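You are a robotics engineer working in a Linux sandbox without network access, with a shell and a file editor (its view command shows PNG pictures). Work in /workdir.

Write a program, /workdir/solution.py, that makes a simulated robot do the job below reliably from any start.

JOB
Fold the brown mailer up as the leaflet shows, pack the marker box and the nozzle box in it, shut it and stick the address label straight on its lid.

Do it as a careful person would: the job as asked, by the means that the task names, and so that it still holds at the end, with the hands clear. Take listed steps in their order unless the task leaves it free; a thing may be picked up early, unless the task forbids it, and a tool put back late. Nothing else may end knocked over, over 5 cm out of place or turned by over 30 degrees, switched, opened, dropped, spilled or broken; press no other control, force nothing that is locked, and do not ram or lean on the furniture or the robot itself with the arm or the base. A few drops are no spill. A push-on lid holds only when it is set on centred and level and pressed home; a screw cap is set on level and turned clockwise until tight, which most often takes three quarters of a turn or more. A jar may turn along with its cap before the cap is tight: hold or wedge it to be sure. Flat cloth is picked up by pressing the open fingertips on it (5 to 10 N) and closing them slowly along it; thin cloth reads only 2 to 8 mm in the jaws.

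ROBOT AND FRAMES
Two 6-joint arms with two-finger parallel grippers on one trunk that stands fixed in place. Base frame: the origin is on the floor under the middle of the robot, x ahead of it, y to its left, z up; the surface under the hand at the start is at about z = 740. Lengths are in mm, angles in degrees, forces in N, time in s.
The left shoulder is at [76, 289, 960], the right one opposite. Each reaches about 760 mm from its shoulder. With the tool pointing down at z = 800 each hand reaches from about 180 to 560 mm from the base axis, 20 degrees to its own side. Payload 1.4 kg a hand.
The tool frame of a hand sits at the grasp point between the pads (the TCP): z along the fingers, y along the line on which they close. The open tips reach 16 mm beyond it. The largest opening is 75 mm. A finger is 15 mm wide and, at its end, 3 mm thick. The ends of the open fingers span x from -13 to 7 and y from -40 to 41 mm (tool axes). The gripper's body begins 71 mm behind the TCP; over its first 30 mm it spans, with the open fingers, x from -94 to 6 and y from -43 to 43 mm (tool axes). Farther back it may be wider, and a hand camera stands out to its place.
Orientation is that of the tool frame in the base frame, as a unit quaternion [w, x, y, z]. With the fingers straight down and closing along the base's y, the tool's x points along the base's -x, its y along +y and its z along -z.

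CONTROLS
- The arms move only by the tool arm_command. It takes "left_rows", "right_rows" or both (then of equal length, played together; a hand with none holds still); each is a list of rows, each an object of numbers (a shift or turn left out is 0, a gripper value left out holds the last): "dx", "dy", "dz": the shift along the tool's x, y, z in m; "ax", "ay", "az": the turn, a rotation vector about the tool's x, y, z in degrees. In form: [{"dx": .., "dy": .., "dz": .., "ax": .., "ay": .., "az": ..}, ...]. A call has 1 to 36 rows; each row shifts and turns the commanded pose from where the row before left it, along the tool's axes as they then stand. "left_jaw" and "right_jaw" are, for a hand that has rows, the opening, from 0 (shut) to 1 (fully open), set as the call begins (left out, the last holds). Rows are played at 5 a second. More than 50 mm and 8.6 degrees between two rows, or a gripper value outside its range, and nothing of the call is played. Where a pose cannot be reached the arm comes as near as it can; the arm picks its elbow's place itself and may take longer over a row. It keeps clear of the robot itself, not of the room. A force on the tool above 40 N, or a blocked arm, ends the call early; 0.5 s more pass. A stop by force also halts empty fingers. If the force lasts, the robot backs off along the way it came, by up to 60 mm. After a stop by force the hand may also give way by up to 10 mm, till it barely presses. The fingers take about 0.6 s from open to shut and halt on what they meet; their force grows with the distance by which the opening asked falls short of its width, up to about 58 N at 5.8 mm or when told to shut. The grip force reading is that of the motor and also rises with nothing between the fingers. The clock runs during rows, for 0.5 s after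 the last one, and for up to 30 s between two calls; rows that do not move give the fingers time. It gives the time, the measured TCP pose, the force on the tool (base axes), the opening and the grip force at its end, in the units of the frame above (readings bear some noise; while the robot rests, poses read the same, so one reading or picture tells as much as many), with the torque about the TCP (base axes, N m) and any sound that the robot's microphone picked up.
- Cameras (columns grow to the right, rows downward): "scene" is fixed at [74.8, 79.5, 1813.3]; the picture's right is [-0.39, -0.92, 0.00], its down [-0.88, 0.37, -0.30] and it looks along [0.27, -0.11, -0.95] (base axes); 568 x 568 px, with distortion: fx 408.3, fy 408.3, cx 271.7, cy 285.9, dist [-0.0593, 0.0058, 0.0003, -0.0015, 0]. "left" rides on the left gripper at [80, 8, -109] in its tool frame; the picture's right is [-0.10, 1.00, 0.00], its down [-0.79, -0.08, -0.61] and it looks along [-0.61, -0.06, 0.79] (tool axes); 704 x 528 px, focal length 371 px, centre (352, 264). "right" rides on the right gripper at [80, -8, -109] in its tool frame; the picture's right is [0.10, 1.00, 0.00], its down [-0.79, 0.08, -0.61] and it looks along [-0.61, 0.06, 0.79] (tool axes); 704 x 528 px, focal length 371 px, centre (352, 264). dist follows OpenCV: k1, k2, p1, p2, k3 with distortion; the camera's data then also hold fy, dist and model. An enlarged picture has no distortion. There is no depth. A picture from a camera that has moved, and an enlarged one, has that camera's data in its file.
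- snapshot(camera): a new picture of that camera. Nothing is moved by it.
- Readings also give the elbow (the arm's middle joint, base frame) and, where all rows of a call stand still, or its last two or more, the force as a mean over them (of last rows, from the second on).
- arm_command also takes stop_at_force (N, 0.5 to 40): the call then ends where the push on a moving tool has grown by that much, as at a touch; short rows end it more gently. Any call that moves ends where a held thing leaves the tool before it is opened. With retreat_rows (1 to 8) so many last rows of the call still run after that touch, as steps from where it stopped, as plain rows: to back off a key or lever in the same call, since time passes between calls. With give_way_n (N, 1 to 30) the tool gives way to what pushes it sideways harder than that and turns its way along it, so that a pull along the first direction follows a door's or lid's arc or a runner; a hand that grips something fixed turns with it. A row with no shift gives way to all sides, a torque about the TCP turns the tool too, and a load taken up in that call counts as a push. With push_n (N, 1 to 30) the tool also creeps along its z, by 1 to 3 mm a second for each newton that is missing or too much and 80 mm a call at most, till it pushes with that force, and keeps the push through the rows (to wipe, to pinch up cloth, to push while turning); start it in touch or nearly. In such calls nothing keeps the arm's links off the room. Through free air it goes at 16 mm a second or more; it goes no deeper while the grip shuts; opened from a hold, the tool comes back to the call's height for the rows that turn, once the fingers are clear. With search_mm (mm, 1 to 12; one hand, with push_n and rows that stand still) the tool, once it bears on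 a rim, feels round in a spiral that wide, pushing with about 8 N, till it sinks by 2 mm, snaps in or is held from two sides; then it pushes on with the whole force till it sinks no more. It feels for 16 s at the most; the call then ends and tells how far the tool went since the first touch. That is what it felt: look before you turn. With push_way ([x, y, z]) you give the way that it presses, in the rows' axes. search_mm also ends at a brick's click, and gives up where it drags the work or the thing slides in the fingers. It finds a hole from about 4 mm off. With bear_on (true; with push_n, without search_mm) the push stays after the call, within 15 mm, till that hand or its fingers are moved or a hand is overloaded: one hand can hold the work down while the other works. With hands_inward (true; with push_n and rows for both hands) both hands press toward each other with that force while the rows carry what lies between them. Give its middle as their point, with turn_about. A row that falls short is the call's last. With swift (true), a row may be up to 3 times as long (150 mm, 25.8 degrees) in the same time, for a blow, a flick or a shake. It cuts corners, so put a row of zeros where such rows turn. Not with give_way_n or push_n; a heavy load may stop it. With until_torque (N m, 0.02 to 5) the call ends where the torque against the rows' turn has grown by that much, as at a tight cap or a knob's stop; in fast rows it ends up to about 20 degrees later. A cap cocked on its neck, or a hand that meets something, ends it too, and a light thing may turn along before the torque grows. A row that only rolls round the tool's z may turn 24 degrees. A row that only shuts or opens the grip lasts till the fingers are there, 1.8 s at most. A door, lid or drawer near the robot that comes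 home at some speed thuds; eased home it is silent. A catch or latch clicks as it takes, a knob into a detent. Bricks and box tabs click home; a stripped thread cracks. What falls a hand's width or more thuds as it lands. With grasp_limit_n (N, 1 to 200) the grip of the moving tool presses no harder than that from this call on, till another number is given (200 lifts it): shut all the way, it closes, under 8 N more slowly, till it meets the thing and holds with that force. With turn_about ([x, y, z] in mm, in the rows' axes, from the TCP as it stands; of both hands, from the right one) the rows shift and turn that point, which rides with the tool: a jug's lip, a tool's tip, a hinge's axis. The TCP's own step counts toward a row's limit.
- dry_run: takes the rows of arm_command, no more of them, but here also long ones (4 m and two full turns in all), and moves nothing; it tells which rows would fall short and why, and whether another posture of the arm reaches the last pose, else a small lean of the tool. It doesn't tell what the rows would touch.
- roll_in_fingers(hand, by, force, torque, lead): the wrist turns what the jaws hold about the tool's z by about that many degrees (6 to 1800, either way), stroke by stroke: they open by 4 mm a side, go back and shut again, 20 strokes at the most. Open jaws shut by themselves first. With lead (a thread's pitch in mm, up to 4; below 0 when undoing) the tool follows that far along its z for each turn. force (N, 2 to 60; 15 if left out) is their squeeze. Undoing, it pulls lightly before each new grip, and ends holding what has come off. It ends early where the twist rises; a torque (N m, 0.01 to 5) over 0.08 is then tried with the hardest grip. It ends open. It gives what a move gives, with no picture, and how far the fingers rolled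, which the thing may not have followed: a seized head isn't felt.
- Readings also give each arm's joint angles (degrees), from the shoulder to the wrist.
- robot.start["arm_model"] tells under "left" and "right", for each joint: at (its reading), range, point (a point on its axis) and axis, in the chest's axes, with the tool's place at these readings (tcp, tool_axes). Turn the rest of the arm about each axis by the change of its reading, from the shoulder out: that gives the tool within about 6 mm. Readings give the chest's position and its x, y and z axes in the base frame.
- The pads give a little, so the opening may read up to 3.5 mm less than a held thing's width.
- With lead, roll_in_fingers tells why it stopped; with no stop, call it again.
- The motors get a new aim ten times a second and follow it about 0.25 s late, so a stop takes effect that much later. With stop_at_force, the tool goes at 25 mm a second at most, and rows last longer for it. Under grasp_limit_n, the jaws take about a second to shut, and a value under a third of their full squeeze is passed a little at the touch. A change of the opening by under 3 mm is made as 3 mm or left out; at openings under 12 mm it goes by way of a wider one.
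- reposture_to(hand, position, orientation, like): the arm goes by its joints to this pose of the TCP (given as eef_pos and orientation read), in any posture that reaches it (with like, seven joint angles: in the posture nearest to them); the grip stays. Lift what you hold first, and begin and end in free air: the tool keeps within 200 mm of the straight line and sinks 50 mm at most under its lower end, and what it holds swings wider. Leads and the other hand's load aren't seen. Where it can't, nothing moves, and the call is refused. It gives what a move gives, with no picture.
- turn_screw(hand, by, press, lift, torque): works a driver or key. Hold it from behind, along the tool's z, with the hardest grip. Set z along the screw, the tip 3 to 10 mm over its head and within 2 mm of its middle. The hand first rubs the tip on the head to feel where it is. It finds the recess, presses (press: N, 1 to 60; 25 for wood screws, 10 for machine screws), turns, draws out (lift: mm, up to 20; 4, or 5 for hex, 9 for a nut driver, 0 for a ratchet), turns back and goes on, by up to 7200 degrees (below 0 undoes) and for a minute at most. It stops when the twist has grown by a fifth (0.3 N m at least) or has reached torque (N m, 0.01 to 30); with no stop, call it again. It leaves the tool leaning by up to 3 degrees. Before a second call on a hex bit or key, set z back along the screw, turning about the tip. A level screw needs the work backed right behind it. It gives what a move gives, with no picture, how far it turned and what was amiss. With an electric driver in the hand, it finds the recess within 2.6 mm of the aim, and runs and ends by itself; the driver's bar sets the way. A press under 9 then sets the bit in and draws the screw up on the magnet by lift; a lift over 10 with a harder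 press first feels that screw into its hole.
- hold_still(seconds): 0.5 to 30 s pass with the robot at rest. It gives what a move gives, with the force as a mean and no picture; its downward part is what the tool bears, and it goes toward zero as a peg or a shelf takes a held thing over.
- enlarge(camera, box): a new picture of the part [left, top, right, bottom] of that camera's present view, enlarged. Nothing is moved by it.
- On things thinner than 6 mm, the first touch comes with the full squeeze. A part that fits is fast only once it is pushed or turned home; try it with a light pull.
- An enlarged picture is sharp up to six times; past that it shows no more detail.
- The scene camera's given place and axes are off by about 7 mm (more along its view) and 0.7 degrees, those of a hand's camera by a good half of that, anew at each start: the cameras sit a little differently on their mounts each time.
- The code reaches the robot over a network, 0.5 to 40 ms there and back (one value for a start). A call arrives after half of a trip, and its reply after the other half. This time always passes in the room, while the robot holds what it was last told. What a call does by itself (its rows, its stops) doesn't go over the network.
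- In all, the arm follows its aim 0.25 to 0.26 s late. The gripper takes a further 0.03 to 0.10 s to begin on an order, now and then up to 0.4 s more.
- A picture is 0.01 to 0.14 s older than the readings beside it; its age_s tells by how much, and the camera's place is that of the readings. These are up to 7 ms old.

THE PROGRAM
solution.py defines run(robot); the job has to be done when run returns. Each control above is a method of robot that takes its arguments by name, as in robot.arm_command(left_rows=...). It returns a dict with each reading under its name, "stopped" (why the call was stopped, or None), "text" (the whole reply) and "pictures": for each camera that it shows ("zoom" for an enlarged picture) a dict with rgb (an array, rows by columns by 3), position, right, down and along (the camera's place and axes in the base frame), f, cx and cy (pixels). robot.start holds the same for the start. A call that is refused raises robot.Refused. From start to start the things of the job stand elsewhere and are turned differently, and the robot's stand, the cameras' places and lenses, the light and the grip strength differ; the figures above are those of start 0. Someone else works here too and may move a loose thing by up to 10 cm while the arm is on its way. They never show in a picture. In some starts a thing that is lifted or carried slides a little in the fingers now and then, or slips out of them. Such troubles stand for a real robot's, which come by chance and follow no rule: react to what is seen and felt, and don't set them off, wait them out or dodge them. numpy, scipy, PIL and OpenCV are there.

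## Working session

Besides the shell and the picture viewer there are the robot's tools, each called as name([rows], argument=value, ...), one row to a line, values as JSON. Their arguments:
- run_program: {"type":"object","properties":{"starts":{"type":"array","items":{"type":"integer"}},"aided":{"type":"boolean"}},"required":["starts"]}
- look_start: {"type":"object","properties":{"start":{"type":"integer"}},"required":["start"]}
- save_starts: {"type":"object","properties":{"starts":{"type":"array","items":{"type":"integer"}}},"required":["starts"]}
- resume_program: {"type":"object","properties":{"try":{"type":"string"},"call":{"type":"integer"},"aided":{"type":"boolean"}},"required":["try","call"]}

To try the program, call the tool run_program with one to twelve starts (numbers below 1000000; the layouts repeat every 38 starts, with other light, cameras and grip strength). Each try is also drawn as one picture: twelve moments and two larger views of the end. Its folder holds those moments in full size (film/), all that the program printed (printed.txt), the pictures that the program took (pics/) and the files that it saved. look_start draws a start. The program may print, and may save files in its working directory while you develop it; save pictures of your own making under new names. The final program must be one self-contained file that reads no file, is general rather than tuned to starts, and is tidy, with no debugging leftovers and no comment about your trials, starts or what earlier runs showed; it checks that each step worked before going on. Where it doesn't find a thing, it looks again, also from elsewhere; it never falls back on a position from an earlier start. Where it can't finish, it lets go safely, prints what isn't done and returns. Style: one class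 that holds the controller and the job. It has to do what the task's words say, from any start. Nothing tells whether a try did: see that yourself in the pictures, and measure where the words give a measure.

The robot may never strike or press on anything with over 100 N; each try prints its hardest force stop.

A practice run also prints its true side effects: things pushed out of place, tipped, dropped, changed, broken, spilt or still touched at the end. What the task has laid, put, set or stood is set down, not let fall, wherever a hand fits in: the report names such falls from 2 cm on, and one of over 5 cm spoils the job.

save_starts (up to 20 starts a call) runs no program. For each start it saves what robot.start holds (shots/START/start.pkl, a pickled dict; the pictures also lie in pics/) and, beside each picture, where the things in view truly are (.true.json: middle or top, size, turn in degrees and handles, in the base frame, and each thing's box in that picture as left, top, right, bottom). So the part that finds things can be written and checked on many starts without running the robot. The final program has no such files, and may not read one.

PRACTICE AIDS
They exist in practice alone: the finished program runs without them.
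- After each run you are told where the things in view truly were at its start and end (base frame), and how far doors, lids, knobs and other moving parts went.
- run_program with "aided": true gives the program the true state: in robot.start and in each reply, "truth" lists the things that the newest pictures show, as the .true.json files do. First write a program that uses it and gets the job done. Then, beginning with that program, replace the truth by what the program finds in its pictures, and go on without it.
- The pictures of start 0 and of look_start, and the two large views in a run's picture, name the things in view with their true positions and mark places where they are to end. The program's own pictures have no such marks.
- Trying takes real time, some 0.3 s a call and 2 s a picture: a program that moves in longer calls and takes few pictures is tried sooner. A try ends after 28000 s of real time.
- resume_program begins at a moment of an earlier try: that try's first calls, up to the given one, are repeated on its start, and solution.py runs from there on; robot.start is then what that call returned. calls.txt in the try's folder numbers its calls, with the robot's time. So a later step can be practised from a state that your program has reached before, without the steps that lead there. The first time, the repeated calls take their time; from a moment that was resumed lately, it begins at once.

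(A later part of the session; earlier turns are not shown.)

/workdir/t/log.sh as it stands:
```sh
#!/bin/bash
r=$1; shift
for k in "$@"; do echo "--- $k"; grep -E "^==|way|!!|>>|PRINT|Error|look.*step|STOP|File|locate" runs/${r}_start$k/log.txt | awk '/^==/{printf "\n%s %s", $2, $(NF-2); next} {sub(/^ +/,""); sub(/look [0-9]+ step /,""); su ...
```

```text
truly, at the start (base frame, mm): brown mailer middle [418.0, -154.0, 741.0], turned -105.0 degrees; marker box middle [411.0, 289.0, 758.0], turned 153.0 degrees; brown mailer inside top [422.0, -155.0, 743.0], turned -105.0 degrees; nozzle box middle [336.0, 327.0, 758.0], turned 153.0 degrees; address label middle [385.0, -485.0, 815.0], turned -80.0 degrees; brown mailer right front ear middle [304.0, -243.0, 741.0], turned to -0.0 degrees (shut 90.0, open 0.0); brown mailer front wall middle [332.0, -131.0, 741.0], turned to 0.0 degrees (shut 90.0, open 0.0); brown mailer right outer wall middle [385.0, -276.0, 741.0], turned to -0.0 degrees (shut 90.0, open 0.0); brown mailer right wall top middle [376.0, -311.0, 741.0], turned to 0.0 degrees (shut 90.0, open 0.0); brown mailer left front ear middle [363.0, -21.0, 741.0], turned to -0.0 degrees (shut 90.0, open 0.0); brown mailer right inner wall middle [367.0, -345.0, 741.0], turned to 0.0 degrees (shut 90.0, open 0.0); brown mailer left inner wall middle [469.0, 36.0, 741.0], turned to 0.0 degrees (shut 90.0, open 0.0); brown mailer right back ear middle [473.0, -288.0, 741.0], turned to 0.0 degrees (shut 90.0, open 0.0); brown mailer left wall top middle [460.0, 2.0, 741.0], turned to 0.0 degrees (shut 90.0, open 0.0); brown mailer back wall middle [504.0, -177.0, 741.0], turned to -0.0 degrees (shut 90.0, open 0.0); brown mailer left outer wall middle [450.0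, -33.0, 741.0], turned to -0.0 degrees (shut 90.0, open 0.0)
truly, at the end (base frame, mm): brown mailer middle [414.0, -79.0, 741.0], turned -85.0 degrees; address label middle [415.0, -104.0, 806.0], turned -86.0 degrees; label feeder middle [425.0, -478.0, 777.0], turned -80.0 degrees; web order board middle [378.0, 317.0, 744.0], turned 153.0 degrees; brown mailer right wall top middle [422.0, -169.0, 807.0], turned to 89.5 degrees (shut 90.0, open 0.0); brown mailer right outer wall middle [422.0, -173.0, 774.0], turned to 89.6 degrees (shut 90.0, open 0.0); brown mailer right inner wall middle [421.0, -165.0, 775.0], turned to 89.9 degrees (shut 90.0, open 0.0); brown mailer right lid wing middle [422.0, -161.0, 780.0], turned to 89.7 degrees (shut 90.0, open 0.0); brown mailer front wall middle [358.0, -84.0, 774.0], turned to 89.3 degrees (shut 90.0, open 0.0); brown mailer tuck flap middle [361.0, -84.0, 773.0], turned to 88.3 degrees (shut 90.0, open 0.0); brown mailer lid middle [415.0, -79.0, 804.0], turned to 91.3 degrees (shut 90.0, open 0.0); brown mailer back wall middle [470.0, -75.0, 774.0], turned to 91.1 degrees (shut 90.0, open 0.0); brown mailer left wall top middle [407.0, 11.0, 807.0], turned to 78.2 degrees (shut 90.0, open 0.0); web order leaflet middle [681.0, 238.0, 873.0], turned -86.0 degrees; brown mailer left outer wall middle [407.0, 14.0, 774.0], turned to 89.7 degrees (shut 90.0, open 0.0); brown mailer left inner wall middle [407.0, 7.0, 776.0], turned to 101.0 degrees (shut 90.0, open 0.0)
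truly, parts that move: brown mailer right front ear turns from 90 (shut) to 0 (open) degrees: -0 at the start, -5.3 to 149.2 on the way, 89.5 at the end; brown mailer front wall turns from 90 (shut) to 0 (open) degrees: 0 at the start, 0 to 137.5 on the way, 89.3 at the end; brown mailer right outer wall turns from 90 (shut) to 0 (open) degrees: -0 at the start, -1.6 to 90.4 on the way, 89.6 at the end; brown mailer right wall top turns from 90 (shut) to 0 (open) degrees: 0 at the start, -0.1 to 98 on the way, 89.5 at the end; brown mailer left front ear turns from 90 (shut) to 0 (open) degrees: -0 at the start, -5.3 to 149.8 on the way, 89.5 at the end; brown mailer right inner wall turns from 90 (shut) to 0 (open) degrees: 0 at the start, 0 to 100.8 on the way, 89.9 at the end; brown mailer left inner wall turns from 90 (shut) to 0 (open) degrees: 0 at the start, 0 to 116.4 on the way, 101 at the end; brown mailer right back ear turns from 90 (shut) to 0 (open) degrees: 0 at the start, -0.1 to 150.2 on the way, 89.5 at the end

start 123: the program ran to its end; ended at 1691 s after 917 calls; force stops 0; side effects: none; picture: runs/083_start123/film.png
truly, at the start (base frame, mm): brown mailer middle [487.0, -97.0, 741.0], turned -113.0 degrees; marker box middle [498.0, 334.0, 758.0], turned -88.0 degrees; brown mailer inside top [491.0, -98.0, 743.0], turned -113.0 degrees; nozzle box middle [501.0, 250.0, 758.0], turned -88.0 degrees; address label middle [545.0, -381.0, 815.0], turned -98.0 degrees; brown mailer left front ear middle [453.0, 44.0, 741.0], turned to -0.0 degrees (shut 90.0, open 0.0); brown mailer front wall middle [406.0, -62.0, 741.0], turned to 0.0 degrees (shut 90.0, open 0.0); brown mailer right inner wall middle [409.0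, -278.0, 741.0], turned to 0.0 degrees (shut 90.0, open 0.0); brown mailer right wall top middle [423.0, -245.0, 741.0], turned to 0.0 degrees (shut 90.0, open 0.0); brown mailer left outer wall middle [538.0, 19.0, 741.0], turned to -0.0 degrees (shut 90.0, open 0.0); brown mailer right front ear middle [361.0, -167.0, 741.0], turned to -0.0 degrees (shut 90.0, open 0.0); web order board middle [489.0, 291.0, 744.0], turned -88.0 degrees; brown mailer left wall top middle [552.0, 52.0, 741.0], turned to 0.0 degrees (shut 90.0, open 0.0); brown mailer left inner wall middle [566.0, 84.0, 741.0], turned to 0.0 degrees (shut 90.0, open 0.0); label feeder middle [585.0, -387.0, 777.0], turned -98.0 degrees; brown mailer right outer wall middle [437.0, -212.0, 741.0], turned to -0.0 degrees (shut 90.0, open 0.0)
truly, at the end (base frame, mm): brown mailer middle [363.0, -13.0, 741.0], turned -93.0 degrees; address label middle [367.0, -37.0, 806.0], turned -93.0 degrees; brown mailer right wall top middle [359.0, -103.0, 807.0], turned to 89.4 degrees (shut 90.0, open 0.0); label feeder middle [585.0, -387.0, 777.0], turned -98.0 degrees; brown mailer right front ear middle [327.0, -101.0, 773.0], turned to 89.5 degrees (shut 90.0, open 0.0); brown mailer right outer wall middle [358.0, -106.0, 774.0], turned to 89.6 degrees (shut 90.0, open 0.0); brown mailer right inner wall middle [359.0, -99.0, 775.0], turned to 90.0 degrees (shut 90.0, open 0.0); brown mailer right lid wing middle [360.0, -94.0, 780.0], turned to 90.7 degrees (shut 90.0, open 0.0); brown mailer lid middle [364.0, -13.0, 804.0], turned to 91.3 degrees (shut 90.0, open 0.0); brown mailer front wall middle [307.0, -10.0, 774.0], turned to 89.3 degrees (shut 90.0, open 0.0); brown mailer tuck flap middle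 [310.0, -10.0, 773.0], turned to 88.3 degrees (shut 90.0, open 0.0)
truly, parts that move: brown mailer left front ear turns from 90 (shut) to 0 (open) degrees: -0 at the start, -6.9 to 149.7 on the way, 89.5 at the end; brown mailer front wall turns from 90 (shut) to 0 (open) degrees: 0 at the start, 0 to 138.3 on the way, 89.3 at the end; brown mailer right inner wall turns from 90 (shut) to 0 (open) degrees: 0 at the start, 0 to 98.9 on the way, 90 at the end; brown mailer right wall top turns from 90 (shut) to 0 (open) degrees: 0 at the start, -0.7 to 99.3 on the way, 89.4 at the end; brown mailer left outer wall turns from 90 (shut) to 0 (open) degrees: -0 at the start, -0.1 to 90.4 on the way, 89.7 at the end; brown mailer right front ear turns from 90 (shut) to 0 (open) degrees: -0 at the start, -6.9 to 149.4 on the way, 89.5 at the end; brown mailer left wall top turns from 90 (shut) to 0 (open) degrees: 0 at the start, -0.7 to 82.2 on the way, 78.1 at the end; brown mailer left inner wall turns from 90 (shut) to 0 (open) degrees: 0 at the start, 0 to 115.3 on the way, 101.1 at the end

start 125: the program ran to its end; ended at 1021 s after 576 calls; force stops 0; side effects: none; picture: runs/083_start125/film.png
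truly, at the start (base frame, mm): brown mailer middle [427.0, 43.0, 741.0], turned -113.0 degrees; marker box middle [385.0, 406.0, 758.0], turned -8.0 degrees; brown mailer inside top [430.0, 42.0, 743.0], turned -113.0 degrees; nozzle box middle [468.0, 394.0, 758.0], turned -8.0 degrees; address label middle [516.0, -371.0, 815.0], turned -59.0 degrees; brown mailer right front ear middle [301.0, -29.0, 741.0], turned to -0.0 degrees (shut 90.0, open 0.0); brown mailer right outer wall middle [378.0, -73.0, 741.0], turned to -0.0 degrees (shut 90.0, open 0.0); brown mailer right wall top middle [364.0, -106.0, 741.0], turned to 0.0 degrees (shut 90.0, open 0.0); brown mailer right inner wall middle [351.0, -138.0, 741.0], turned to 0.0 degrees (shut 90.0, open 0.0); brown mailer front wall middle [345.0, 78.0, 741.0], turned to 0.0 degrees (shut 90.0, open 0.0); brown mailer left front ear middle [390.0, 183.0, 741.0], turned to -0.0 degrees (shut 90.0, open 0.0); brown mailer right back ear middle [463.0, -97.0, 741.0], turned to 0.0 degrees (shut 90.0, open 0.0); brown mailer left outer wall middle [476.0, 160.0, 741.0], turned to -0.0 degrees (shut 90.0, open 0.0); brown mailer back wall middle [509.0, 9.0, 741.0], turned to -0.0 degrees (shut 90.0, open 0.0); brown mailer left wall top middle [489.0, 193.0, 741.0], turned to 0.0 degrees (shut 90.0, open 0.0); brown mailer left inner wall middle [503.0, 225.0, 741.0], turned to 0.0 degrees (shut 90.0, open 0.0)
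truly, at the end (base frame, mm): brown mailer middle [293.0, 137.0, 828.0], turned -140.0 degrees; marker box middle [380.0, 437.0, 758.0], turned -11.0 degrees; brown mailer inside top [297.0, 135.0, 829.0], turned -140.0 degrees; nozzle box middle [472.0, 419.0, 758.0], turned 2.0 degrees; address label middle [516.0, -371.0, 815.0], turned -59.0 degrees; label feeder middle [551.0, -350.0, 777.0], turned -59.0 degrees; brown mailer front wall middle [280.0, 200.0, 840.0], turned to 89.3 degrees (shut 90.0, open 0.0); web order board middle [419.0, 420.0, 744.0], turned -11.0 degrees; brown mailer right wall top middle [315.0, 155.0, 936.0], turned to 90.1 degrees (shut 90.0, open 0.0); brown mailer right outer wall middle [291.0, 135.0, 927.0], turned to 89.6 degrees (shut 90.0, open 0.0)
truly, parts that move: brown mailer right front ear turns from 90 (shut) to 0 (open) degrees: -0 at the start, -4.1 to 149.8 on the way, 89.5 at the end; brown mailer right outer wall turns from 90 (shut) to 0 (open) degrees: -0 at the start, -1.6 to 90.4 on the way, 89.6 at the end; brown mailer right wall top turns from 90 (shut) to 0 (open) degrees: 0 at the start, -0.7 to 98.4 on the way, 90.1 at the end; brown mailer right inner wall turns from 90 (shut) to 0 (open) degrees: 0 at the start, 0 to 98.9 on the way, 89.3 at the end; brown mailer front wall turns from 90 (shut) to 0 (open) degrees: 0 at the start, 0 to 136.8 on the way, 89.3 at the end; brown mailer left front ear turns from 90 (shut) to 0 (open) degrees: -0 at the start, -4.1 to 149.4 on the way, 89.5 at the end; brown mailer right back ear turns from 90 (shut) to 0 (open) degrees: 0 at the start, 0 to 149.7 on the way, 89.5 at the end; brown mailer left outer wall turns from 90 (shut) to 0 (open) degrees: -0 at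 the start, -0.3 to 90.4 on the way, 89.7 at the end

start 126: the program ran to its end; ended at 817 s after 448 calls; force stops 0; side effects: none; picture: runs/083_start126/film.png
truly, at the start (base frame, mm): brown mailer middle [472.0, -11.0, 741.0], turned -118.0 degrees; marker box middle [520.0, 389.0, 758.0], turned -112.0 degrees; brown mailer inside top [476.0, -13.0, 743.0], turned -118.0 degrees; nozzle box middle [488.0, 312.0, 758.0], turned -112.0 degrees; address label middle [516.0, -431.0, 815.0], turned -98.0 degrees; brown mailer left front ear middle [448.0, 131.0, 741.0], turned to -0.0 degrees (shut 90.0, open 0.0); brown mailer front wall middle [394.0, 30.0, 741.0], turned to 0.0 degrees (shut 90.0, open 0.0); brown mailer right front ear middle [341.0, -72.0, 741.0], turned to -0.0 degrees (shut 90.0, open 0.0); brown mailer left outer wall middle [531.0, 100.0, 741.0], turned to -0.0 degrees (shut 90.0, open 0.0); brown mailer left wall top middle [547.0, 132.0, 741.0], turned to 0.0 degrees (shut 90.0, open 0.0); brown mailer left inner wall middle [564.0, 163.0, 741.0], turned to 0.0 degrees (shut 90.0, open 0.0); brown mailer right wall top middle [397.0, -154.0, 741.0], turned to 0.0 degrees (shut 90.0, open 0.0); brown mailer right inner wall middle [380.0, -186.0, 741.0], turned to 0.0 degrees (shut 90.0, open 0.0); web order board middle [494.0, 354.0, 744.0], turned -112.0 degrees; brown mailer right outer wall middle [413.0, -123.0, 741.0], turned to -0.0 degrees (shut 90.0, open 0.0); brown mailer left back ear middle [603.0, 50.0, 741.0], turned to 0.0 degrees (shut 90.0, open 0.0)
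truly, at the end (base frame, mm): brown mailer middle [465.0, -1.0, 742.0], turned -76.0 degrees; marker box middle [520.0, 389.0, 758.0], turned -112.0 degrees; brown mailer inside top [468.0, 0.0, 743.0], turned -76.0 degrees; nozzle box middle [488.0, 312.0, 758.0], turned -112.0 degrees; address label middle [516.0, -431.0, 815.0], turned -98.0 degrees; web order board middle [494.0, 354.0, 744.0], turned -112.0 degrees; label feeder middle [556.0, -437.0, 777.0], turned -98.0 degrees; brown mailer left inner wall middle [417.0, 190.0, 742.0], turned to 0.4 degrees (shut 90.0, open 0.0); brown mailer left wall top middle [425.0, 156.0, 742.0], turned to -0.4 degrees (shut 90.0, open 0.0); brown mailer right inner wall middle [512.0, -192.0, 742.0], turned to 0.3 degrees (shut 90.0, open 0.0); brown mailer left outer wall middle [434.0, 121.0, 742.0], turned to 0.0 degrees (shut 90.0, open 0.0); brown mailer right front ear middle [451.0, -99.0, 776.0], turned to 84.7 degrees (shut 90.0, open 0.0); brown mailer right wall top middle [504.0, -158.0, 742.0], turned to -0.0 degrees (shut 90.0, open 0.0); brown mailer left front ear middle [407.0, 79.0, 776.0], turned to 85.4 degrees (shut 90.0, open 0.0); brown mailer right outer wall middle [495.0, -123.0, 742.0], turned to -0.0 degrees (shut 90.0, open 0.0); brown mailer left back ear middle [527.0, 110.0, 766.0], turned to 84.1 degrees (shut 90.0, open 0.0)
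truly, parts that move: brown mailer left front ear turns from 90 (shut) to 0 (open) degrees: -0 at the start, -5 to 150.4 on the way, 85.4 at the end; brown mailer front wall turns from 90 (shut) to 0 (open) degrees: 0 at the start, 0 to 137.3 on the way, 81.3 at the end; brown mailer right front ear turns from 90 (shut) to 0 (open) degrees: -0 at the start, -5 to 149 on the way, 84.7 at the end; brown mailer left outer wall turns from 90 (shut) to 0 (open) degrees: -0 at the start, -0.1 to 1.2 on the way, 0 at the end; brown mailer left wall top turns from 90 (shut) to 0 (open) degrees: 0 at the start, -0.6 to 0.2 on the way, -0.4 at the end; brown mailer left inner wall turns from 90 (shut) to 0 (open) degrees: 0 at the start, 0 to 0.7 on the way, 0.4 at the end; brown mailer right wall top turns from 90 (shut) to 0 (open) degrees: 0 at the start, -0.7 to 1.3 on the way, -0 at the end; brown mailer right inner wall turns from 90 (shut) to 0 (open) degrees: 0 at the start, 0 to 2 on the way, 0.3 at the end

start 128: the program ran to its end; ended at 472 s after 232 calls; force stops 0; side effects: none; picture: runs/083_start128/film.png
truly, at the start (base frame, mm): brown mailer middle [368.0, -129.0, 741.0], turned -77.0 degrees; marker box middle [398.0, 247.0, 758.0], turned 77.0 degrees; brown mailer inside top [371.0, -128.0, 743.0], turned -77.0 degrees; nozzle box middle [418.0, 328.0, 758.0], turned 77.0 degrees; address label middle [495.0, -453.0, 815.0], turned -75.0 degrees; brown mailer left inner wall middle [322.0, 63.0, 741.0], turned to 0.0 degrees (shut 90.0, open 0.0); brown mailer left wall top middle [330.0, 29.0, 741.0], turned to 0.0 degrees (shut 90.0, open 0.0); brown mailer left outer wall middle [338.0, -6.0, 741.0], turned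 to -0.0 degrees (shut 90.0, open 0.0); brown mailer front wall middle [281.0, -149.0, 741.0], turned to 0.0 degrees (shut 90.0, open 0.0); brown mailer left back ear middle [426.0, 3.0, 741.0], turned to 0.0 degrees (shut 90.0, open 0.0); brown mailer left front ear middle [256.0, -37.0, 741.0], turned to -0.0 degrees (shut 90.0, open 0.0); brown mailer right front ear middle [309.0, -261.0, 741.0], turned to -0.0 degrees (shut 90.0, open 0.0); brown mailer right outer wall middle [397.0, -251.0, 741.0], turned to -0.0 degrees (shut 90.0, open 0.0); brown mailer back wall middle [454.0, -108.0, 741.0], turned to -0.0 degrees (shut 90.0, open 0.0); web order board middle [418.0, 285.0, 744.0], turned 77.0 degrees; brown mailer left lid wing middle [515.0, 15.0, 741.0], turned to 0.0 degrees (shut 90.0, open 0.0)
truly, at the end (base frame, mm): brown mailer middle [422.0, -133.0, 742.0], turned -90.0 degrees; marker box middle [398.0, 247.0, 758.0], turned 77.0 degrees; brown mailer inside top [426.0, -133.0, 743.0], turned -90.0 degrees; nozzle box middle [418.0, 328.0, 758.0], turned 77.0 degrees; address label middle [495.0, -453.0, 815.0], turned -75.0 degrees; brown mailer right inner wall middle [422.0, -330.0, 742.0], turned to 0.0 degrees (shut 90.0, open 0.0); brown mailer right front ear middle [334.0, -249.0, 742.0], turned to 0.8 degrees (shut 90.0, open 0.0); brown mailer right wall top middle [422.0, -295.0, 742.0], turned to 0.0 degrees (shut 90.0, open 0.0); web order board middle [418.0, 285.0, 744.0], turned 77.0 degrees; brown mailer right outer wall middle [422.0, -259.0, 742.0], turned to 0.2 degrees (shut 90.0, open 0.0); label feeder middle [534.0, -442.0, 777.0], turned -75.0 degrees; brown mailer right back ear middle [510.0, -223.0, 767.0], turned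 to 89.1 degrees (shut 90.0, open 0.0); brown mailer front wall middle [333.0, -134.0, 742.0], turned to 0.0 degrees (shut 90.0, open 0.0); brown mailer back wall middle [511.0, -133.0, 742.0], turned to -0.1 degrees (shut 90.0, open 0.0); brown mailer right lid wing middle [599.0, -239.0, 742.0], turned to 0.5 degrees (shut 90.0, open 0.0); web order leaflet middle [654.0, 279.0, 873.0], turned -89.0 degrees
truly, parts that move: brown mailer left inner wall turns from 90 (shut) to 0 (open) degrees: 0 at the start, 0 to 0 on the way, -0 at the end; brown mailer left wall top turns from 90 (shut) to 0 (open) degrees: 0 at the start, 0 to 0 on the way, -0 at the end; brown mailer left outer wall turns from 90 (shut) to 0 (open) degrees: -0 at the start, -0 to 0.1 on the way, 0 at the end; brown mailer front wall turns from 90 (shut) to 0 (open) degrees: 0 at the start, 0 to 0 on the way, 0 at the end; brown mailer left back ear turns from 90 (shut) to 0 (open) degrees: 0 at the start, 0 to 146.3 on the way, 85.4 at the end; brown mailer left front ear turns from 90 (shut) to 0 (open) degrees: -0 at the start, -0 to -0 on the way, 0 at the end; brown mailer right front ear turns from 90 (shut) to 0 (open) degrees: -0 at the start, -0 to 0.9 on the way, 0.8 at the end; brown mailer right outer wall turns from 90 (shut) to 0 (open) degrees: -0 at the start, -0 to 0.4 on the way, 0.2 at the end

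start 129: the program ran to its end; ended at 1299 s after 715 calls; force stops 0; side effects: none; picture: runs/083_start129/film.png
truly, at the start (base frame, mm): brown mailer middle [352.0, -96.0, 741.0], turned -88.0 degrees; marker box middle [396.0, 333.0, 758.0], turned -107.0 degrees; brown mailer inside top [356.0, -95.0, 743.0], turned -88.0 degrees; nozzle box middle [371.0, 253.0, 758.0], turned -107.0 degrees; address label middle [400.0, -486.0, 815.0], turned -96.0 degrees; brown mailer left inner wall middle [345.0, 101.0, 741.0], turned to 0.0 degrees (shut 90.0, open 0.0); brown mailer left wall top middle [346.0, 66.0, 741.0], turned to 0.0 degrees (shut 90.0, open 0.0); brown mailer left outer wall middle [348.0, 30.0, 741.0], turned to -0.0 degrees (shut 90.0, open 0.0); brown mailer left front ear middle [260.0, 16.0, 741.0], turned to -0.0 degrees (shut 90.0, open 0.0); brown mailer left back ear middle [436.0, 22.0, 741.0], turned to 0.0 degrees (shut 90.0, open 0.0); brown mailer right front ear middle [268.0, -214.0, 741.0], turned to -0.0 degrees (shut 90.0, open 0.0); brown mailer front wall middle [263.0, -99.0, 741.0], turned to 0.0 degrees (shut 90.0, open 0.0); web order board middle [374.0, 296.0, 744.0], turned -107.0 degrees; brown mailer right outer wall middle [356.0, -222.0, 741.0], turned to -0.0 degrees (shut 90.0, open 0.0); brown mailer right wall top middle [358.0, -257.0, 741.0], turned to 0.0 degrees (shut 90.0, open 0.0); brown mailer right inner wall middle [359.0, -293.0, 741.0], turned to 0.0 degrees (shut 90.0, open 0.0)
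truly, at the end (base frame, mm): brown mailer middle [370.0, -22.0, 741.0], turned -90.0 degrees; address label middle [372.0, -50.0, 806.0], turned -91.0 degrees; web order board middle [374.0, 296.0, 744.0], turned -107.0 degrees; label feeder middle [440.0, -490.0, 777.0], turned -96.0 degrees; brown mailer right wall top middle [369.0, -112.0, 807.0], turned to 87.9 degrees (shut 90.0, open 0.0); brown mailer right front ear middle [338.0, -112.0, 773.0], turned to 89.5 degrees (shut 90.0, open 0.0); brown mailer right outer wall middle [369.0, -115.0, 774.0], turned to 89.6 degrees (shut 90.0, open 0.0); brown mailer right inner wall middle [369.0, -108.0, 775.0], turned to 91.5 degrees (shut 90.0, open 0.0); brown mailer right lid wing middle [371.0, -104.0, 780.0], turned to 89.5 degrees (shut 90.0, open 0.0); brown mailer left wall top middle [371.0, 68.0, 807.0], turned to 81.7 degrees (shut 90.0, open 0.0); brown mailer left outer wall middle [371.0, 72.0, 774.0], turned to 89.6 degrees (shut 90.0, open 0.0); brown mailer left inner wall middle [371.0, 65.0, 776.0], turned to 97.6 degrees (shut 90.0, open 0.0); brown mailer left lid wing middle [372.0, 61.0, 780.0], turned to 89.1 degrees (shut 90.0, open 0.0); web order leaflet middle [668.0, 275.0, 873.0], turned -89.0 degrees; brown mailer lid middle [371.0, -22.0, 804.0], turned to 91.3 degrees (shut 90.0, open 0.0); brown mailer front wall middle [313.0, -21.0, 774.0], turned to 89.3 degrees (shut 90.0, open 0.0)
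truly, parts that move: brown mailer left inner wall turns from 90 (shut) to 0 (open) degrees: 0 at the start, 0 to 110.3 on the way, 97.6 at the end; brown mailer left wall top turns from 90 (shut) to 0 (open) degrees: 0 at the start, -0.6 to 85.6 on the way, 81.7 at the end; brown mailer left outer wall turns from 90 (shut) to 0 (open) degrees: -0 at the start, -1.2 to 90.4 on the way, 89.6 at the end; brown mailer left front ear turns from 90 (shut) to 0 (open) degrees: -0 at the start, -9 to 150.6 on the way, 89.5 at the end; brown mailer left back ear turns from 90 (shut) to 0 (open) degrees: 0 at the start, 0 to 145.9 on the way, 89.5 at the end; brown mailer right front ear turns from 90 (shut) to 0 (open) degrees: -0 at the start, -9 to 149.9 on the way, 89.5 at the end; brown mailer front wall turns from 90 (shut) to 0 (open) degrees: 0 at the start, 0 to 139.3 on the way, 89.3 at the end; brown mailer right outer wall turns from 90 (shut) to 0 (open) degrees: -0 at the start, -1.4 to 90.4 on the way, 89.6 at the end

start 130: the program ran to its end; ended at 1365 s after 802 calls; force stops 0; side effects: none; picture: runs/083_start130/film.png
truly, at the start (base frame, mm): brown mailer middle [282.0, -9.0, 741.0], turned -120.0 degrees; marker box middle [369.0, 345.0, 758.0], turned -154.0 degrees; brown mailer inside top [286.0, -11.0, 743.0], turned -120.0 degrees; nozzle box middle [293.0, 309.0, 758.0], turned -154.0 degrees; address label middle [440.0, -427.0, 815.0], turned -96.0 degrees; brown mailer back wall middle [360.0, -54.0, 741.0], turned to -0.0 degrees (shut 90.0, open 0.0); brown mailer left inner wall middle [381.0, 162.0, 741.0], turned to 0.0 degrees (shut 90.0, open 0.0); brown mailer right back ear middle [301.0, -153.0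, 741.0], turned to 0.0 degrees (shut 90.0, open 0.0); brown mailer left wall top middle [363.0, 131.0, 741.0], turned to 0.0 degrees (shut 90.0, open 0.0); brown mailer left front ear middle [264.0, 134.0, 741.0], turned to -0.0 degrees (shut 90.0, open 0.0); brown mailer left outer wall middle [345.0, 100.0, 741.0], turned to -0.0 degrees (shut 90.0, open 0.0); brown mailer lid middle [435.0, -97.0, 741.0], turned to -0.0 degrees (shut 90.0, open 0.0); brown mailer right outer wall middle [220.0, -118.0, 741.0], turned to -0.0 degrees (shut 90.0, open 0.0); brown mailer right lid wing middle [383.0, -189.0, 741.0], turned to 0.0 degrees (shut 90.0, open 0.0); web order board middle [326.0, 336.0, 744.0], turned -154.0 degrees; brown mailer right wall top middle [202.0, -150.0, 741.0], turned to 0.0 degrees (shut 90.0, open 0.0)
truly, at the end (base frame, mm): brown mailer middle [371.0, 4.0, 741.0], turned -94.0 degrees; address label middle [377.0, -19.0, 806.0], turned -94.0 degrees; web order board middle [326.0, 336.0, 744.0], turned -154.0 degrees; label feeder middle [480.0, -431.0, 777.0], turned -97.0 degrees; brown mailer right wall top middle [366.0, -86.0, 807.0], turned to 90.4 degrees (shut 90.0, open 0.0); brown mailer left wall top middle [377.0, 94.0, 807.0], turned to 83.5 degrees (shut 90.0, open 0.0); brown mailer left front ear middle [345.0, 96.0, 773.0], turned to 89.5 degrees (shut 90.0, open 0.0); brown mailer right outer wall middle [365.0, -89.0, 774.0], turned to 89.6 degrees (shut 90.0, open 0.0); brown mailer right front ear middle [334.0, -84.0, 773.0], turned to 89.5 degrees (shut 90.0, open 0.0); brown mailer left outer wall middle [377.0, 98.0, 774.0], turned to 89.6 degrees (shut 90.0, open 0.0); brown mailer right inner wall middle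 [366.0, -82.0, 774.0], turned to 89.0 degrees (shut 90.0, open 0.0); brown mailer right lid wing middle [367.0, -77.0, 780.0], turned to 90.9 degrees (shut 90.0, open 0.0); brown mailer left inner wall middle [377.0, 90.0, 775.0], turned to 95.9 degrees (shut 90.0, open 0.0); brown mailer left lid wing middle [378.0, 86.0, 780.0], turned to 90.9 degrees (shut 90.0, open 0.0); web order leaflet middle [644.0, 329.0, 873.0], turned -89.0 degrees; brown mailer lid middle [372.0, 4.0, 804.0], turned to 91.4 degrees (shut 90.0, open 0.0)
truly, parts that move: brown mailer back wall turns from 90 (shut) to 0 (open) degrees: -0 at the start, -0.3 to 91.2 on the way, 91.1 at the end; brown mailer left inner wall turns from 90 (shut) to 0 (open) degrees: 0 at the start, 0 to 110.7 on the way, 95.9 at the end; brown mailer right back ear turns from 90 (shut) to 0 (open) degrees: 0 at the start, 0 to 148.5 on the way, 89.5 at the end; brown mailer left wall top turns from 90 (shut) to 0 (open) degrees: 0 at the start, -0.7 to 86.4 on the way, 83.5 at the end; brown mailer left front ear turns from 90 (shut) to 0 (open) degrees: -0 at the start, -8.2 to 149.9 on the way, 89.5 at the end; brown mailer left outer wall turns from 90 (shut) to 0 (open) degrees: -0 at the start, -2.2 to 90.4 on the way, 89.6 at the end; brown mailer lid turns from 90 (shut) to 0 (open) degrees: -0 at the start, -5.5 to 91.4 on the way, 91.4 at the end; brown mailer right outer wall turns from 90 (shut) to 0 (open) degrees: -0 at the start, -0.7 to 90.4 on the way, 89.6 at the end

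start 132: the program ran to its end; ended at 1391 s after 763 calls; force stops 0; side effects: none; picture: runs/083_start132/film.png
truly, at the start (base frame, mm): brown mailer middle [278.0, 24.0, 741.0], turned -101.0 degrees; marker box middle [410.0, 493.0, 758.0], turned -160.0 degrees; brown mailer inside top [282.0, 23.0, 743.0], turned -101.0 degrees; nozzle box middle [331.0, 465.0, 758.0], turned -160.0 degrees; address label middle [382.0, -331.0, 815.0], turned -77.0 degrees; brown mailer right outer wall middle [253.0, -99.0, 741.0], turned to -0.0 degrees (shut 90.0, open 0.0); brown mailer left inner wall middle [317.0, 217.0, 741.0], turned to 0.0 degrees (shut 90.0, open 0.0); brown mailer back wall middle [365.0, 7.0, 741.0], turned to -0.0 degrees (shut 90.0, open 0.0); brown mailer front wall middle [191.0, 42.0, 741.0], turned to 0.0 degrees (shut 90.0, open 0.0); brown mailer right back ear middle [341.0, -106.0, 741.0], turned to 0.0 degrees (shut 90.0, open 0.0); brown mailer left wall top middle [310.0, 183.0, 741.0], turned to 0.0 degrees (shut 90.0, open 0.0); brown mailer right front ear middle [169.0, -71.0, 741.0], turned to -0.0 degrees (shut 90.0, open 0.0); brown mailer right wall top middle [246.0, -135.0, 741.0], turned to 0.0 degrees (shut 90.0, open 0.0); brown mailer left front ear middle [215.0, 154.0, 741.0], turned to -0.0 degrees (shut 90.0, open 0.0); brown mailer left outer wall middle [303.0, 148.0, 741.0], turned to -0.0 degrees (shut 90.0, open 0.0); brown mailer right inner wall middle [239.0, -169.0, 741.0], turned to 0.0 degrees (shut 90.0, open 0.0)
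truly, at the end (base frame, mm): brown mailer middle [393.0, -95.0, 741.0], turned -84.0 degrees; address label middle [400.0, -122.0, 806.0], turned -84.0 degrees; label feeder middle [422.0, -322.0, 777.0], turned -77.0 degrees; web order board middle [367.0, 488.0, 744.0], turned -160.0 degrees; brown mailer right wall top middle [402.0, -185.0, 807.0], turned to 84.4 degrees (shut 90.0, open 0.0); brown mailer right front ear middle [371.0, -188.0, 773.0], turned to 89.5 degrees (shut 90.0, open 0.0); brown mailer right outer wall middle [403.0, -188.0, 774.0], turned to 89.6 degrees (shut 90.0, open 0.0); brown mailer right inner wall middle [402.0, -181.0, 775.0], turned to 94.9 degrees (shut 90.0, open 0.0); web order leaflet middle [630.0, 416.0, 873.0], turned -93.0 degrees; brown mailer front wall middle [336.0, -101.0, 774.0], turned to 89.3 degrees (shut 90.0, open 0.0); brown mailer tuck flap middle [339.0, -101.0, 773.0], turned to 88.3 degrees (shut 90.0, open 0.0); brown mailer lid middle [393.0, -95.0, 804.0], turned to 91.3 degrees (shut 90.0, open 0.0); brown mailer back wall middle [448.0, -89.0, 774.0], turned to 91.1 degrees (shut 90.0, open 0.0); brown mailer left wall top middle [383.0, -5.0, 807.0], turned to 90.1 degrees (shut 90.0, open 0.0); brown mailer left outer wall middle [383.0, -2.0, 774.0], turned to 89.6 degrees (shut 90.0, open 0.0); brown mailer left front ear middle [351.0, -9.0, 773.0], turned to 89.5 degrees (shut 90.0, open 0.0)
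truly, parts that move: brown mailer right outer wall turns from 90 (shut) to 0 (open) degrees: -0 at the start, -0 to 90.4 on the way, 89.6 at the end; brown mailer left inner wall turns from 90 (shut) to 0 (open) degrees: 0 at the start, 0 to 109.2 on the way, 89.3 at the end; brown mailer back wall turns from 90 (shut) to 0 (open) degrees: -0 at the start, -0.5 to 91.2 on the way, 91.1 at the end; brown mailer front wall turns from 90 (shut) to 0 (open) degrees: 0 at the start, 0 to 138.8 on the way, 89.3 at the end; brown mailer right back ear turns from 90 (shut) to 0 (open) degrees: 0 at the start, 0 to 146.2 on the way, 89.5 at the end; brown mailer left wall top turns from 90 (shut) to 0 (open) degrees: 0 at the start, -0.7 to 98.7 on the way, 90.1 at the end; brown mailer right front ear turns from 90 (shut) to 0 (open) degrees: -0 at the start, -7.8 to 149.5 on the way, 89.5 at the end; brown mailer right wall top turns from 90 (shut) to 0 (open) degrees: 0 at the start, 0 to 87.6 on the way, 84.4 at the end

start 146: the program ran to its end; ended at 522 s after 280 calls; force stops 0; side effects: none; picture: runs/083_start146/film.png
truly, at the start (base frame, mm): brown mailer middle [284.0, -226.0, 741.0], turned -83.0 degrees; marker box middle [314.0, 192.0, 758.0], turned 89.0 degrees; brown mailer inside top [288.0, -225.0, 743.0], turned -83.0 degrees; nozzle box middle [316.0, 276.0, 758.0], turned 89.0 degrees; address label middle [384.0, -447.0, 815.0], turned -108.0 degrees; brown mailer right back ear middle [386.0, -329.0, 741.0], turned to 0.0 degrees (shut 90.0, open 0.0); brown mailer right outer wall middle [300.0, -351.0, 741.0], turned to -0.0 degrees (shut 90.0, open 0.0); brown mailer right wall top middle [305.0, -386.0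, 741.0], turned to 0.0 degrees (shut 90.0, open 0.0); brown mailer left inner wall middle [258.0, -31.0, 741.0], turned to 0.0 degrees (shut 90.0, open 0.0); label feeder middle [423.0, -459.0, 777.0], turned -108.0 degrees; brown mailer right inner wall middle [310.0, -421.0, 741.0], turned to 0.0 degrees (shut 90.0, open 0.0); brown mailer left wall top middle [263.0, -66.0, 741.0], turned to 0.0 degrees (shut 90.0, open 0.0); brown mailer back wall middle [372.0, -214.0, 741.0], turned to -0.0 degrees (shut 90.0, open 0.0); brown mailer right lid wing middle [473.0, -308.0, 741.0], turned to 0.0 degrees (shut 90.0, open 0.0); brown mailer right front ear middle [212.0, -351.0, 741.0], turned to -0.0 degrees (shut 90.0, open 0.0); brown mailer left outer wall middle [267.0, -101.0, 741.0], turned to -0.0 degrees (shut 90.0, open 0.0)
truly, at the end (base frame, mm): brown mailer middle [378.0, -183.0, 742.0], turned -106.0 degrees; marker box middle [314.0, 192.0, 758.0], turned 89.0 degrees; brown mailer inside top [382.0, -184.0, 743.0], turned -106.0 degrees; nozzle box middle [316.0, 276.0, 758.0], turned 89.0 degrees; address label middle [384.0, -447.0, 815.0], turned -108.0 degrees; brown mailer right inner wall middle [323.0, -372.0, 742.0], turned to 0.0 degrees (shut 90.0, open 0.0); brown mailer right wall top middle [333.0, -339.0, 742.0], turned to 0.1 degrees (shut 90.0, open 0.0); label feeder middle [423.0, -459.0, 777.0], turned -108.0 degrees; brown mailer right outer wall middle [343.0, -304.0, 742.0], turned to 0.1 degrees (shut 90.0, open 0.0); brown mailer right front ear middle [262.0, -269.0, 742.0], turned to 0.4 degrees (shut 90.0, open 0.0); web order board middle [325.0, 234.0, 744.0], turned 89.0 degrees; brown mailer right back ear middle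 [437.0, -294.0, 767.0], turned to 88.6 degrees (shut 90.0, open 0.0); brown mailer right lid wing middle [518.0, -334.0, 742.0], turned to 0.1 degrees (shut 90.0, open 0.0); brown mailer front wall middle [293.0, -158.0, 742.0], turned to 0.1 degrees (shut 90.0, open 0.0); brown mailer back wall middle [463.0, -208.0, 742.0], turned to -0.2 degrees (shut 90.0, open 0.0); brown mailer lid middle [547.0, -232.0, 742.0], turned to 0.2 degrees (shut 90.0, open 0.0)
truly, parts that move: brown mailer right back ear turns from 90 (shut) to 0 (open) degrees: 0 at the start, 0 to 149.4 on the way, 88.6 at the end; brown mailer right outer wall turns from 90 (shut) to 0 (open) degrees: -0 at the start, -0.1 to 0.1 on the way, 0.1 at the end; brown mailer right wall top turns from 90 (shut) to 0 (open) degrees: 0 at the start, 0 to 0.1 on the way, 0.1 at the end; brown mailer left inner wall turns from 90 (shut) to 0 (open) degrees: 0 at the start, 0 to 0 on the way, -0 at the end; brown mailer right inner wall turns from 90 (shut) to 0 (open) degrees: 0 at the start, 0 to 0.1 on the way, 0 at the end; brown mailer left wall top turns from 90 (shut) to 0 (open) degrees: 0 at the start, 0 to 0 on the way, -0 at the end; brown mailer back wall turns from 90 (shut) to 0 (open) degrees: -0 at the start, -0.7 to -0 on the way, -0.2 at the end; brown mailer right lid wing turns from 90 (shut) to 0 (open) degrees: 0 at the start, 0 to 0.1 on the way, 0.1 at the end
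```

```bash
cd /workdir; cp -r w w_083; for k in 122 123 129 130 132; do tail -2 runs/083_start$k/log.txt | tr '\n' ' '; grep -c PRINT runs/083_start$k/log.txt; done; t/log.sh 083 117 119 121 | cut -c1-520; tail -12 runs/083_start121/log.txt
```

```text
== 799 DONE t=1399 real=3076 cpu=196   label [25.  -1.2 65. ] -1.0 0
== 917 DONE t=1690 real=3302 cpu=165   label [23.8  5.3 65. ] -0.0 2
== 715 DONE t=1298 real=2908 cpu=238   label [28.  2. 65.] -1.0 0
  look 797 step slr moved 1 M(372,-1,-94) err (-1,-1,0.2) 0.99/466 0.99/505 lwt 92/83 lid 84/91 liw 88/95 0.6s == 802 GAVE UP t=1365 real=2814 cpu=140 0
== 763 DONE t=1390 real=3062 cpu=225   label [27.6  4.1 65. ] 0.0 0
--- 117

55 t=109 | way back_ear left | slr mv1 M(417,-48,-104) err (0,-0,-0.0) 0.89/433 0.89/442 rbe 1/0 lbe 21/?
102 t=181 | way back_ear left | slr mv0 M(417,-48,-104) err (0,-0,-0.0) 0.93/459 0.93/458 rbe 1/0 lbe 86/?
135 t=230 | way carry (380,15,-90) right left back ear [-0. -1. -0.] 30 | slr mv4 M(383,14,-89) err (-1,1,-0.1) 0.89/476 
159 t=259 | way back_ear right | slr mv1 M(383,14,-89) err (0,1,-0.1) 0.89/485 0.89/485  rbe 88/?
210 t=334 | way carry (425,-60,-110) right right back ear [-0. -1. -0.] 10 | slr mv7 M(432,-61,-109) err (0,-1,-0.3) 0.90/413 
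232 t=388 | way prise right 28 44 | >> 265 right hand out of reach, approached as far as the arm can: row 1 (row 1: the arm would meet the other arm; short by 5.0 mm  | T: the right arm was stopped: out of reach. | slr mv1 M(432,-57,-109) err (-0,-0,-0.8) 0.66/317 
275 t=446 | way prise right 28 44 | >> 307 right hand out of reach, approached as far as the arm can: row 1 (row 1: the arm would meet the other arm; short by 6.0 mm  | T: the right arm was stopped: out of reach. | slr mv1 M(430,-54,-109) err (-0,0,-0.7) 0.67/349 
317 t=504 | way prise right 28 44 | >> 351 right hand out of reach, approached as far as the arm can: row 1 (row 1: the arm would meet the other arm; short by 5.0 mm  | T: the right arm was stopped: out of reach. | slr mv1 M(428,-52,-109) err (-0,0,-0.5) 0.66/346 
361 t=563
--- 119

56 t=117 | way back_ear right | slr mv2 M(364,-42,-99) err (1,-1,0.1) 0.98/389 0.98/388 rbe 88/87 lbe 0/?
99 t=184 | way back_ear left | slr mv2 M(364,-43,-99) err (2,-1,0.1) 0.98/385 0.98/386  lbe 88/?
143 t=250 | way carry (425,-90,-75) right right back ear [-0. -1. -0.] 10 | sr mv10 M(422,-84,-76) err (3,-2,0.4) 0.90/248 rbe 88/75
163 t=305 | way prise right 10 44 | sr mv16 M(434,-74,-73) err (0,0,-0.5) 0.75/189 fw 33/41 rbe 88/75
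207 t=373 | way front_wall right | sr mv2 M(434,-75,-73) err (2,-1,0.0) 0.86/205 0.86/205 fw 84/81 rbe 88/75
241 t=429 | way front_ear right right | sr mv3 M(433,-76,-73) err (1,-2,-0.3) 0.86/206 0.86/205 rfe 84/85 fw 84/81 rbe 88/75
267 t=480 | way carry (395,-45,-95) right front wall [1. 0. 0.] 10 | slr mv4 M(395,-42,-95) err (0,-0,-0.2) 0.81/224 rbe 88/75
285 t=502 | way front_ear left left | slr mv3 M(394,-40,-95) err (-1,-2,-0.3) 0.74/167 0.72/190 rbe 88/75 fw 78/81 lfe 83/?
311 t=554 | way back_wall right | !! 328 the right hand missed the right back ear | T: the right hand missed the right back ear. | slr mv14 M(396,-31,-93) err (0,-1,-0.3) 0.78/209 0.78/208 rbe 88/54 bw 0/?
338 t=590 | way back_wall right | !! 351 the right hand missed the right back ear | T: the right hand missed the right back ear. | slr mv4 M(396,-33,-93) err (2,-0,0.1) 0.67/192 0.69/197 rbe 88/54 bw 0/?
361 t=625 | way back_wall right | !! 377 the right hand missed the right back ear | T: the right hand missed the right back ear. | slr mv2 M(396,-31,-93) err (1,-0,-0.3) 0.74/205 0.74/205 rbe 88/50 bw 0/?
387 t=662
--- 121
 | File "solution.py", line 1830, in main | File "solution.py", line 1633, in prepare | File "solution.py", line 1790, in discover | File "solution.py", line 798, in discover | raise RuntimeError(f"cannot find the {' or the '.join(missing)}") | RuntimeError: cannot find the leaflet
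    if not run: s.prepare()
                ~~~~~~~~~^^
  File "solution.py", line 1633, in prepare
    self.discover('mailer', 'leaflet')
    ~~~~~~~~~~~~~^^^^^^^^^^^^^^^^^^^^^
  File "solution.py", line 1790, in discover
    try: super().discover(*names,**k)
         ~~~~~~~~~~~~~~~~^^^^^^^^^^^^
  File "solution.py", line 798, in discover
    raise RuntimeError(f"cannot find the {' or the '.join(missing)}")
RuntimeError: cannot find the leaflet
```

```bash
cd /workdir; t/log.sh 083 126 128 146 | cut -c1-480; t/log.sh 083 125 | tail -9 | cut -c1-560;  t/log.sh 083 130 | tail -8 | cut -c1-420; t/log.sh 083 123 | grep "T:" | cut -c1-420
```

```text
--- 126

55 t=120 | way back_ear right | slr mv3 M(466,-12,-117) err (-0,-0,0.2) 0.90/210 0.91/212 rbe 90/88 lbe 0/?
101 t=190 | way carry (395,0,-90) right right back ear [-0. -1. -0.] 10 | slr mv3 M(396,1,-90) err (-1,-1,-0.7) 0.96/310 
121 t=213 | way back_ear left | slr mv1 M(396,1,-90) err (-1,-1,-0.7) 0.97/316 0.97/316  lbe 88/?
171 t=286 | way carry (425,-75,-80) right right back ear [-0. -1. -0.] 10 | slr mv3 M(425,-73,-80) err (-1,-1,-0.6) 0.96/299 
187 t=336 | way prise right 10 44 | slr mv4 M(427,-68,-79) err (1,1,-0.0) 0.94/276 
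236 t=403 | way front_wall right | slr mv6 M(429,-69,-78) err (-1,0,-0.3) 0.81/233 0.90/345 fw 77/80
273 t=458 | way front_ear right right | slr mv3 M(429,-69,-78) err (0,-1,-0.2) 0.88/305 0.87/257 rfe 83/84 fw 81/81
304 t=507 | way carry (395,0,-90) right front wall [1. 0. 0.] 10 | slr mv3 M(395,-2,-90) err (-0,-0,-0.3) 0.97/400 
324 t=530 | way front_ear left left | slr mv2 M(395,-2,-90) err (-1,0,-0.3) 0.93/346 0.86/411 lfe 84/85 fw 70/?
350 t=579 | way front_wall right | slr mv21 M(404,-4,-84) err (-0,-0,-0.7) 0.83/263 0.82/258  fw 84/?
383 t=631 | way carry (455,0,-75) right front wall [1. 0. 0.] 10 | sr mv6 M(457,-2,-76) err (-1,-0,-0.2) 0.86/172 
402 t=680 | way carry (455,0,-75) right front wall [1. 0. 0.] 10 | sr mv5 M(456,-2,-76) err (-1,-0,-0.2) 0.86/184 
416 t=725 | way carry (455,0,-75) right front wall [1. 0. 0.] 10 | sr mv5 M(455,-2,-76) err (-1,-0,-0.2) 0.85/177 
430 t=768 | way carry (455,0,-75) right front wall [1. 0. 0.] 10 | sr mv7 M(459,-1,-76) err (-1,-0,-0.3) 0.86/160 
448 t=816
--- 128

55 t=111 | way back_ear right | slr mv1 M(370,-130,-76) err (0,-0,0.0) 0.97/485 0.99/494 rbe 89/89 lbe 1/?
100 t=180 | way back_ear left | slr mv0 M(370,-130,-76) err (0,0,0.0) 0.99/538 0.98/538  lbe 86/?
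147 t=251 | way carry (425,-135,-90) right left back ear [-0. -1. -0.] 10 | slr mv3 M(422,-134,-90) err (0,-0,-0.3) 0.99/429 
168 t=306 | way carry (425,-135,-90) right left back ear [-0. -1. -0.] 10 | slr mv3 M(422,-135,-90) err (1,0,-0.2) 0.99/435 
192 t=364 | way carry (425,-135,-90) right left back ear [-0. -1. -0.] 10 | slr mv3 M(422,-134,-90) err (1,1,-0.3) 0.99/437 
212 t=418 | way carry (425,-135,-90) right left back ear [-0. -1. -0.] 10 | slr mv1 M(423,-135,-90) err (1,-0,-0.2) 1.00/432 
232 t=472
--- 146

59 t=122 | way back_ear left | slr mv0 M(287,-222,-81) err (1,-0,0.0) 0.96/364 0.96/364 rbe 0/0 lbe 87/?
105 t=193 | way carry (335,-120,-115) right left back ear [-0. -1. -0.] 10 | slr mv4 M(332,-123,-114) err (1,1,-0.1) 0.96/409 
126 t=226 | way back_ear right | slr mv2 M(332,-123,-114) err (1,1,-0.1) 0.97/421 0.97/419 rbe 89/88
174 t=299 | way carry (380,-180,-105) right left back ear [-0. -1. -0.] 10 | slr mv4 M(376,-178,-104) err (1,-0,-0.2) 0.98/322 
197 t=344 | way carry (380,-180,-105) right left back ear [-0. -1. -0.] 10 | slr mv3 M(377,-180,-105) err (0,0,-0.6) 0.98/318 
216 t=384 | way prise left 10 28 | >> 225 left hand out of reach, approached as far as the arm can: row 1 (row 1: the arm would meet the robot's body; short by 9.0 m | T: the left arm was stopped: out of reach. | slr mv3 M(379,-178,-105) err (1,-0,-0.7) 0.97/312 
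237 t=428 | way prise left 10 28 | >> 246 left hand out of reach, approached as far as the arm can: row 2 (row 2: the arm would meet the robot's body; short by 7.0 m | T: the left arm was stopped: out of reach. | slr mv1 M(380,-178,-105) err (1,-0,-0.7) 0.96/312 
258 t=474 | way prise left 10 28 | >> 268 left hand out of reach, approached as far as the arm can: row 2 (row 2: the arm would meet the robot's body; short by 8.0 m | T: the left arm was stopped: out of reach. | slr mv1 M(380,-178,-105) err (1,0,-0.6) 0.96/313 
280 t=521
253 t=471 | way carry (395,0,-90) right front wall [1. 0. 0.] 10 | sl mv4 M(397,-3,-90) err (0,-0,-0.5) 0.95/426 
274 t=496 | way front_ear right right | sl mv1 M(396,-3,-90) err (0,1,-0.7) 0.99/418 0.99/503 rfe 83/85 fw 77/80
299 t=548 | way front_ear left left | sl mv1 M(397,-3,-90) err (0,-0,-0.7) 0.98/476 0.99/462 fw 77/81 lfe 83/?
326 t=601 | way back_wall right | sl mv1 M(397,-1,-90) err (-1,-0,-0.6) 0.99/405 0.99/410  bw 43/?
391 t=711 | way side_wall left | >> 422 stopped in row 3 (left hand): the held thing left the tool; the commanded pose is now the measured one | >> 427 heard: click, click | s mv15 M(395,7,-92) err (251,83,6.2) tilt 2 0.01/3 0.07/24 0.11/31 0.13/58 lwt 88/80 low -1/89 liw 88/99 bw 97/? row 96/? rwt  | sl mv9 M(394,15,-92) err (243,81,6.4) tilt 2 0.01/4 0.06/32 0.05/17 0.06/22 rwt 32/0 row 96/1 riw 0/0 bw 96/88 low 7/? lwt 91/ | slr mv5 M(353,262,-99) err (6,3,-0.4) tilt 2 0.77/252 0.85/275 lwt 87/80 low 91/89 liw 88/99 bw 87/? row 1/? rwt -1/? riw -1/?
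457 t=825 | way carry (395,30,-90) left front wall [-1. -0. -0.] 10 | sr mv5 M(394,34,-89) err (0,-1,0.0) 0.96/296 
477 t=855 | way side_wall right | >> 503 heard: click, click | stopped in row 3 (right hand): the held thing left the tool; the commanded pose is now the measured o | s mv176 M(392,187,-78) err (20,9,6.6) tilt 65 0.02/7 0.02/6 0.37/92 0.39/94 lwt 87/79 rwt 87/90 bw 86/? row 89/? riw 88/? | slr mv5 M(391,192,-77) err (16,9,7.0) tilt 65 0.29/104 0.31/113 0.25/97 0.31/113 row 86/89 riw 88/89 rwt 87/90 bw 86/89 liw 88 | slr mv22 M(419,201,124) err (9,38,29.2) tilt 65 0.26/93 0.27/92 0.16/53 0.18/64 rwt 88/90 lwt 87/79 bw 92/? row 78/? riw 88/? 
541 t=960 | way carry (410,45,-110) left front wall [1. 0. 0.] 10 | !! 548 the mailer is not where it was | T: the mailer is not where it was. | slr mv144 M(371,163,169) err (-82,27,-49.4) tilt 69 0.06/22 0.22/98 row 78/89 | slr mv3 M(370,163,170) err (-82,26,-48.5) tilt 69 0.20/69 0.17/68 row 78/89 lwt 87/79 | slr mv50 M(276,148,-140) err (1,-22,-0.3) tilt 69 0.08/21 0.24/61 row 78/89
576 t=1020 | !! 576 there is no place for the mailer | File "solution.py", line 1808, in work | File "solution.py", line 1690, in step | action, *arguments = self.arrange(ways, self.labellings() if ways[0][0] == 'shut' else ()) | File "solution.py", line 1796, in arrange | File "solution.py", line 1561, in arrange | File "solution.py", line 1802, in expect | File "solution.py", line 359, in expect | raise RuntimeError(trouble) | RuntimeError: there is no place for the mailer
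627 t=1047 | way crease right | slr mv4 M(392,1,-90) err (-1,-4,0.2) 0.71/245 0.70/248 rwing 96/91 lwt 92/83 lwing 91/91 tf 41/?
650 t=1085 | way shut right | slr mv26 M(377,-2,-94) err (0,1,-0.4) 0.97/259 0.98/302 lid 84/91 lwt 92/83 rwing 96/91 liw 88/95
679 t=1138 | way press left -50 | slr mv1 M(376,-2,-94) err (-0,-1,-0.5) 0.98/412 0.98/418 lwt 92/83 lid 88/91 liw 88/95
699 t=1173 | way label 1 55 0 | locate 702 label sr mv2 1 err (-0,-2,-0.4) 0.99/197 0.99/197 | slr mv5 M(373,-1,-94) err (-0,-0,0.2) 0.99/360 0.99/366 lwt 92/83 lid 88/91 liw 88/95
741 t=1251 | way dab left | slr mv1 M(372,-1,-94) err (-1,-1,0.2) 0.99/481 1.00/505 lwt 92/83 liw 88/95 lid 84/91
762 t=1296 | way press left -50 | slr mv2 M(374,-3,-94) err (1,1,0.3) 0.99/285 0.99/310 lid 84/91 lwt 92/83 rwing 96/90 liw 88/95
782 t=1331 | way press left -50 | slr mv1 M(372,-1,-94) err (-1,-1,0.2) 0.99/466 0.99/505 lwt 92/83 lid 84/91 liw 88/95
802 t=1365
621 t=1081 | way pack marker box left (1, 10, 0, 0) | !! 623 the marker box has mv| locate 623 marker box l mv38 15 err (-4,0,1.0) 0.16/14 0.85/66 | T: the marker box has moved. | sr mv0 M(394,4,-90) err (-0,-1,0.4) 0.81/253 
661 t=1143 | way pack nozzle box left (1, 10, 0, 0) | !! 663 the nozzle box has mv| locate 663 nozzle box l mv43 17 err (-5,-0,-0.6) 0.17/10 0.98/48 | T: the nozzle box has moved. | sr mv0 M(386,6,-87) err (1,-2,0.8) 0.81/272 
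```

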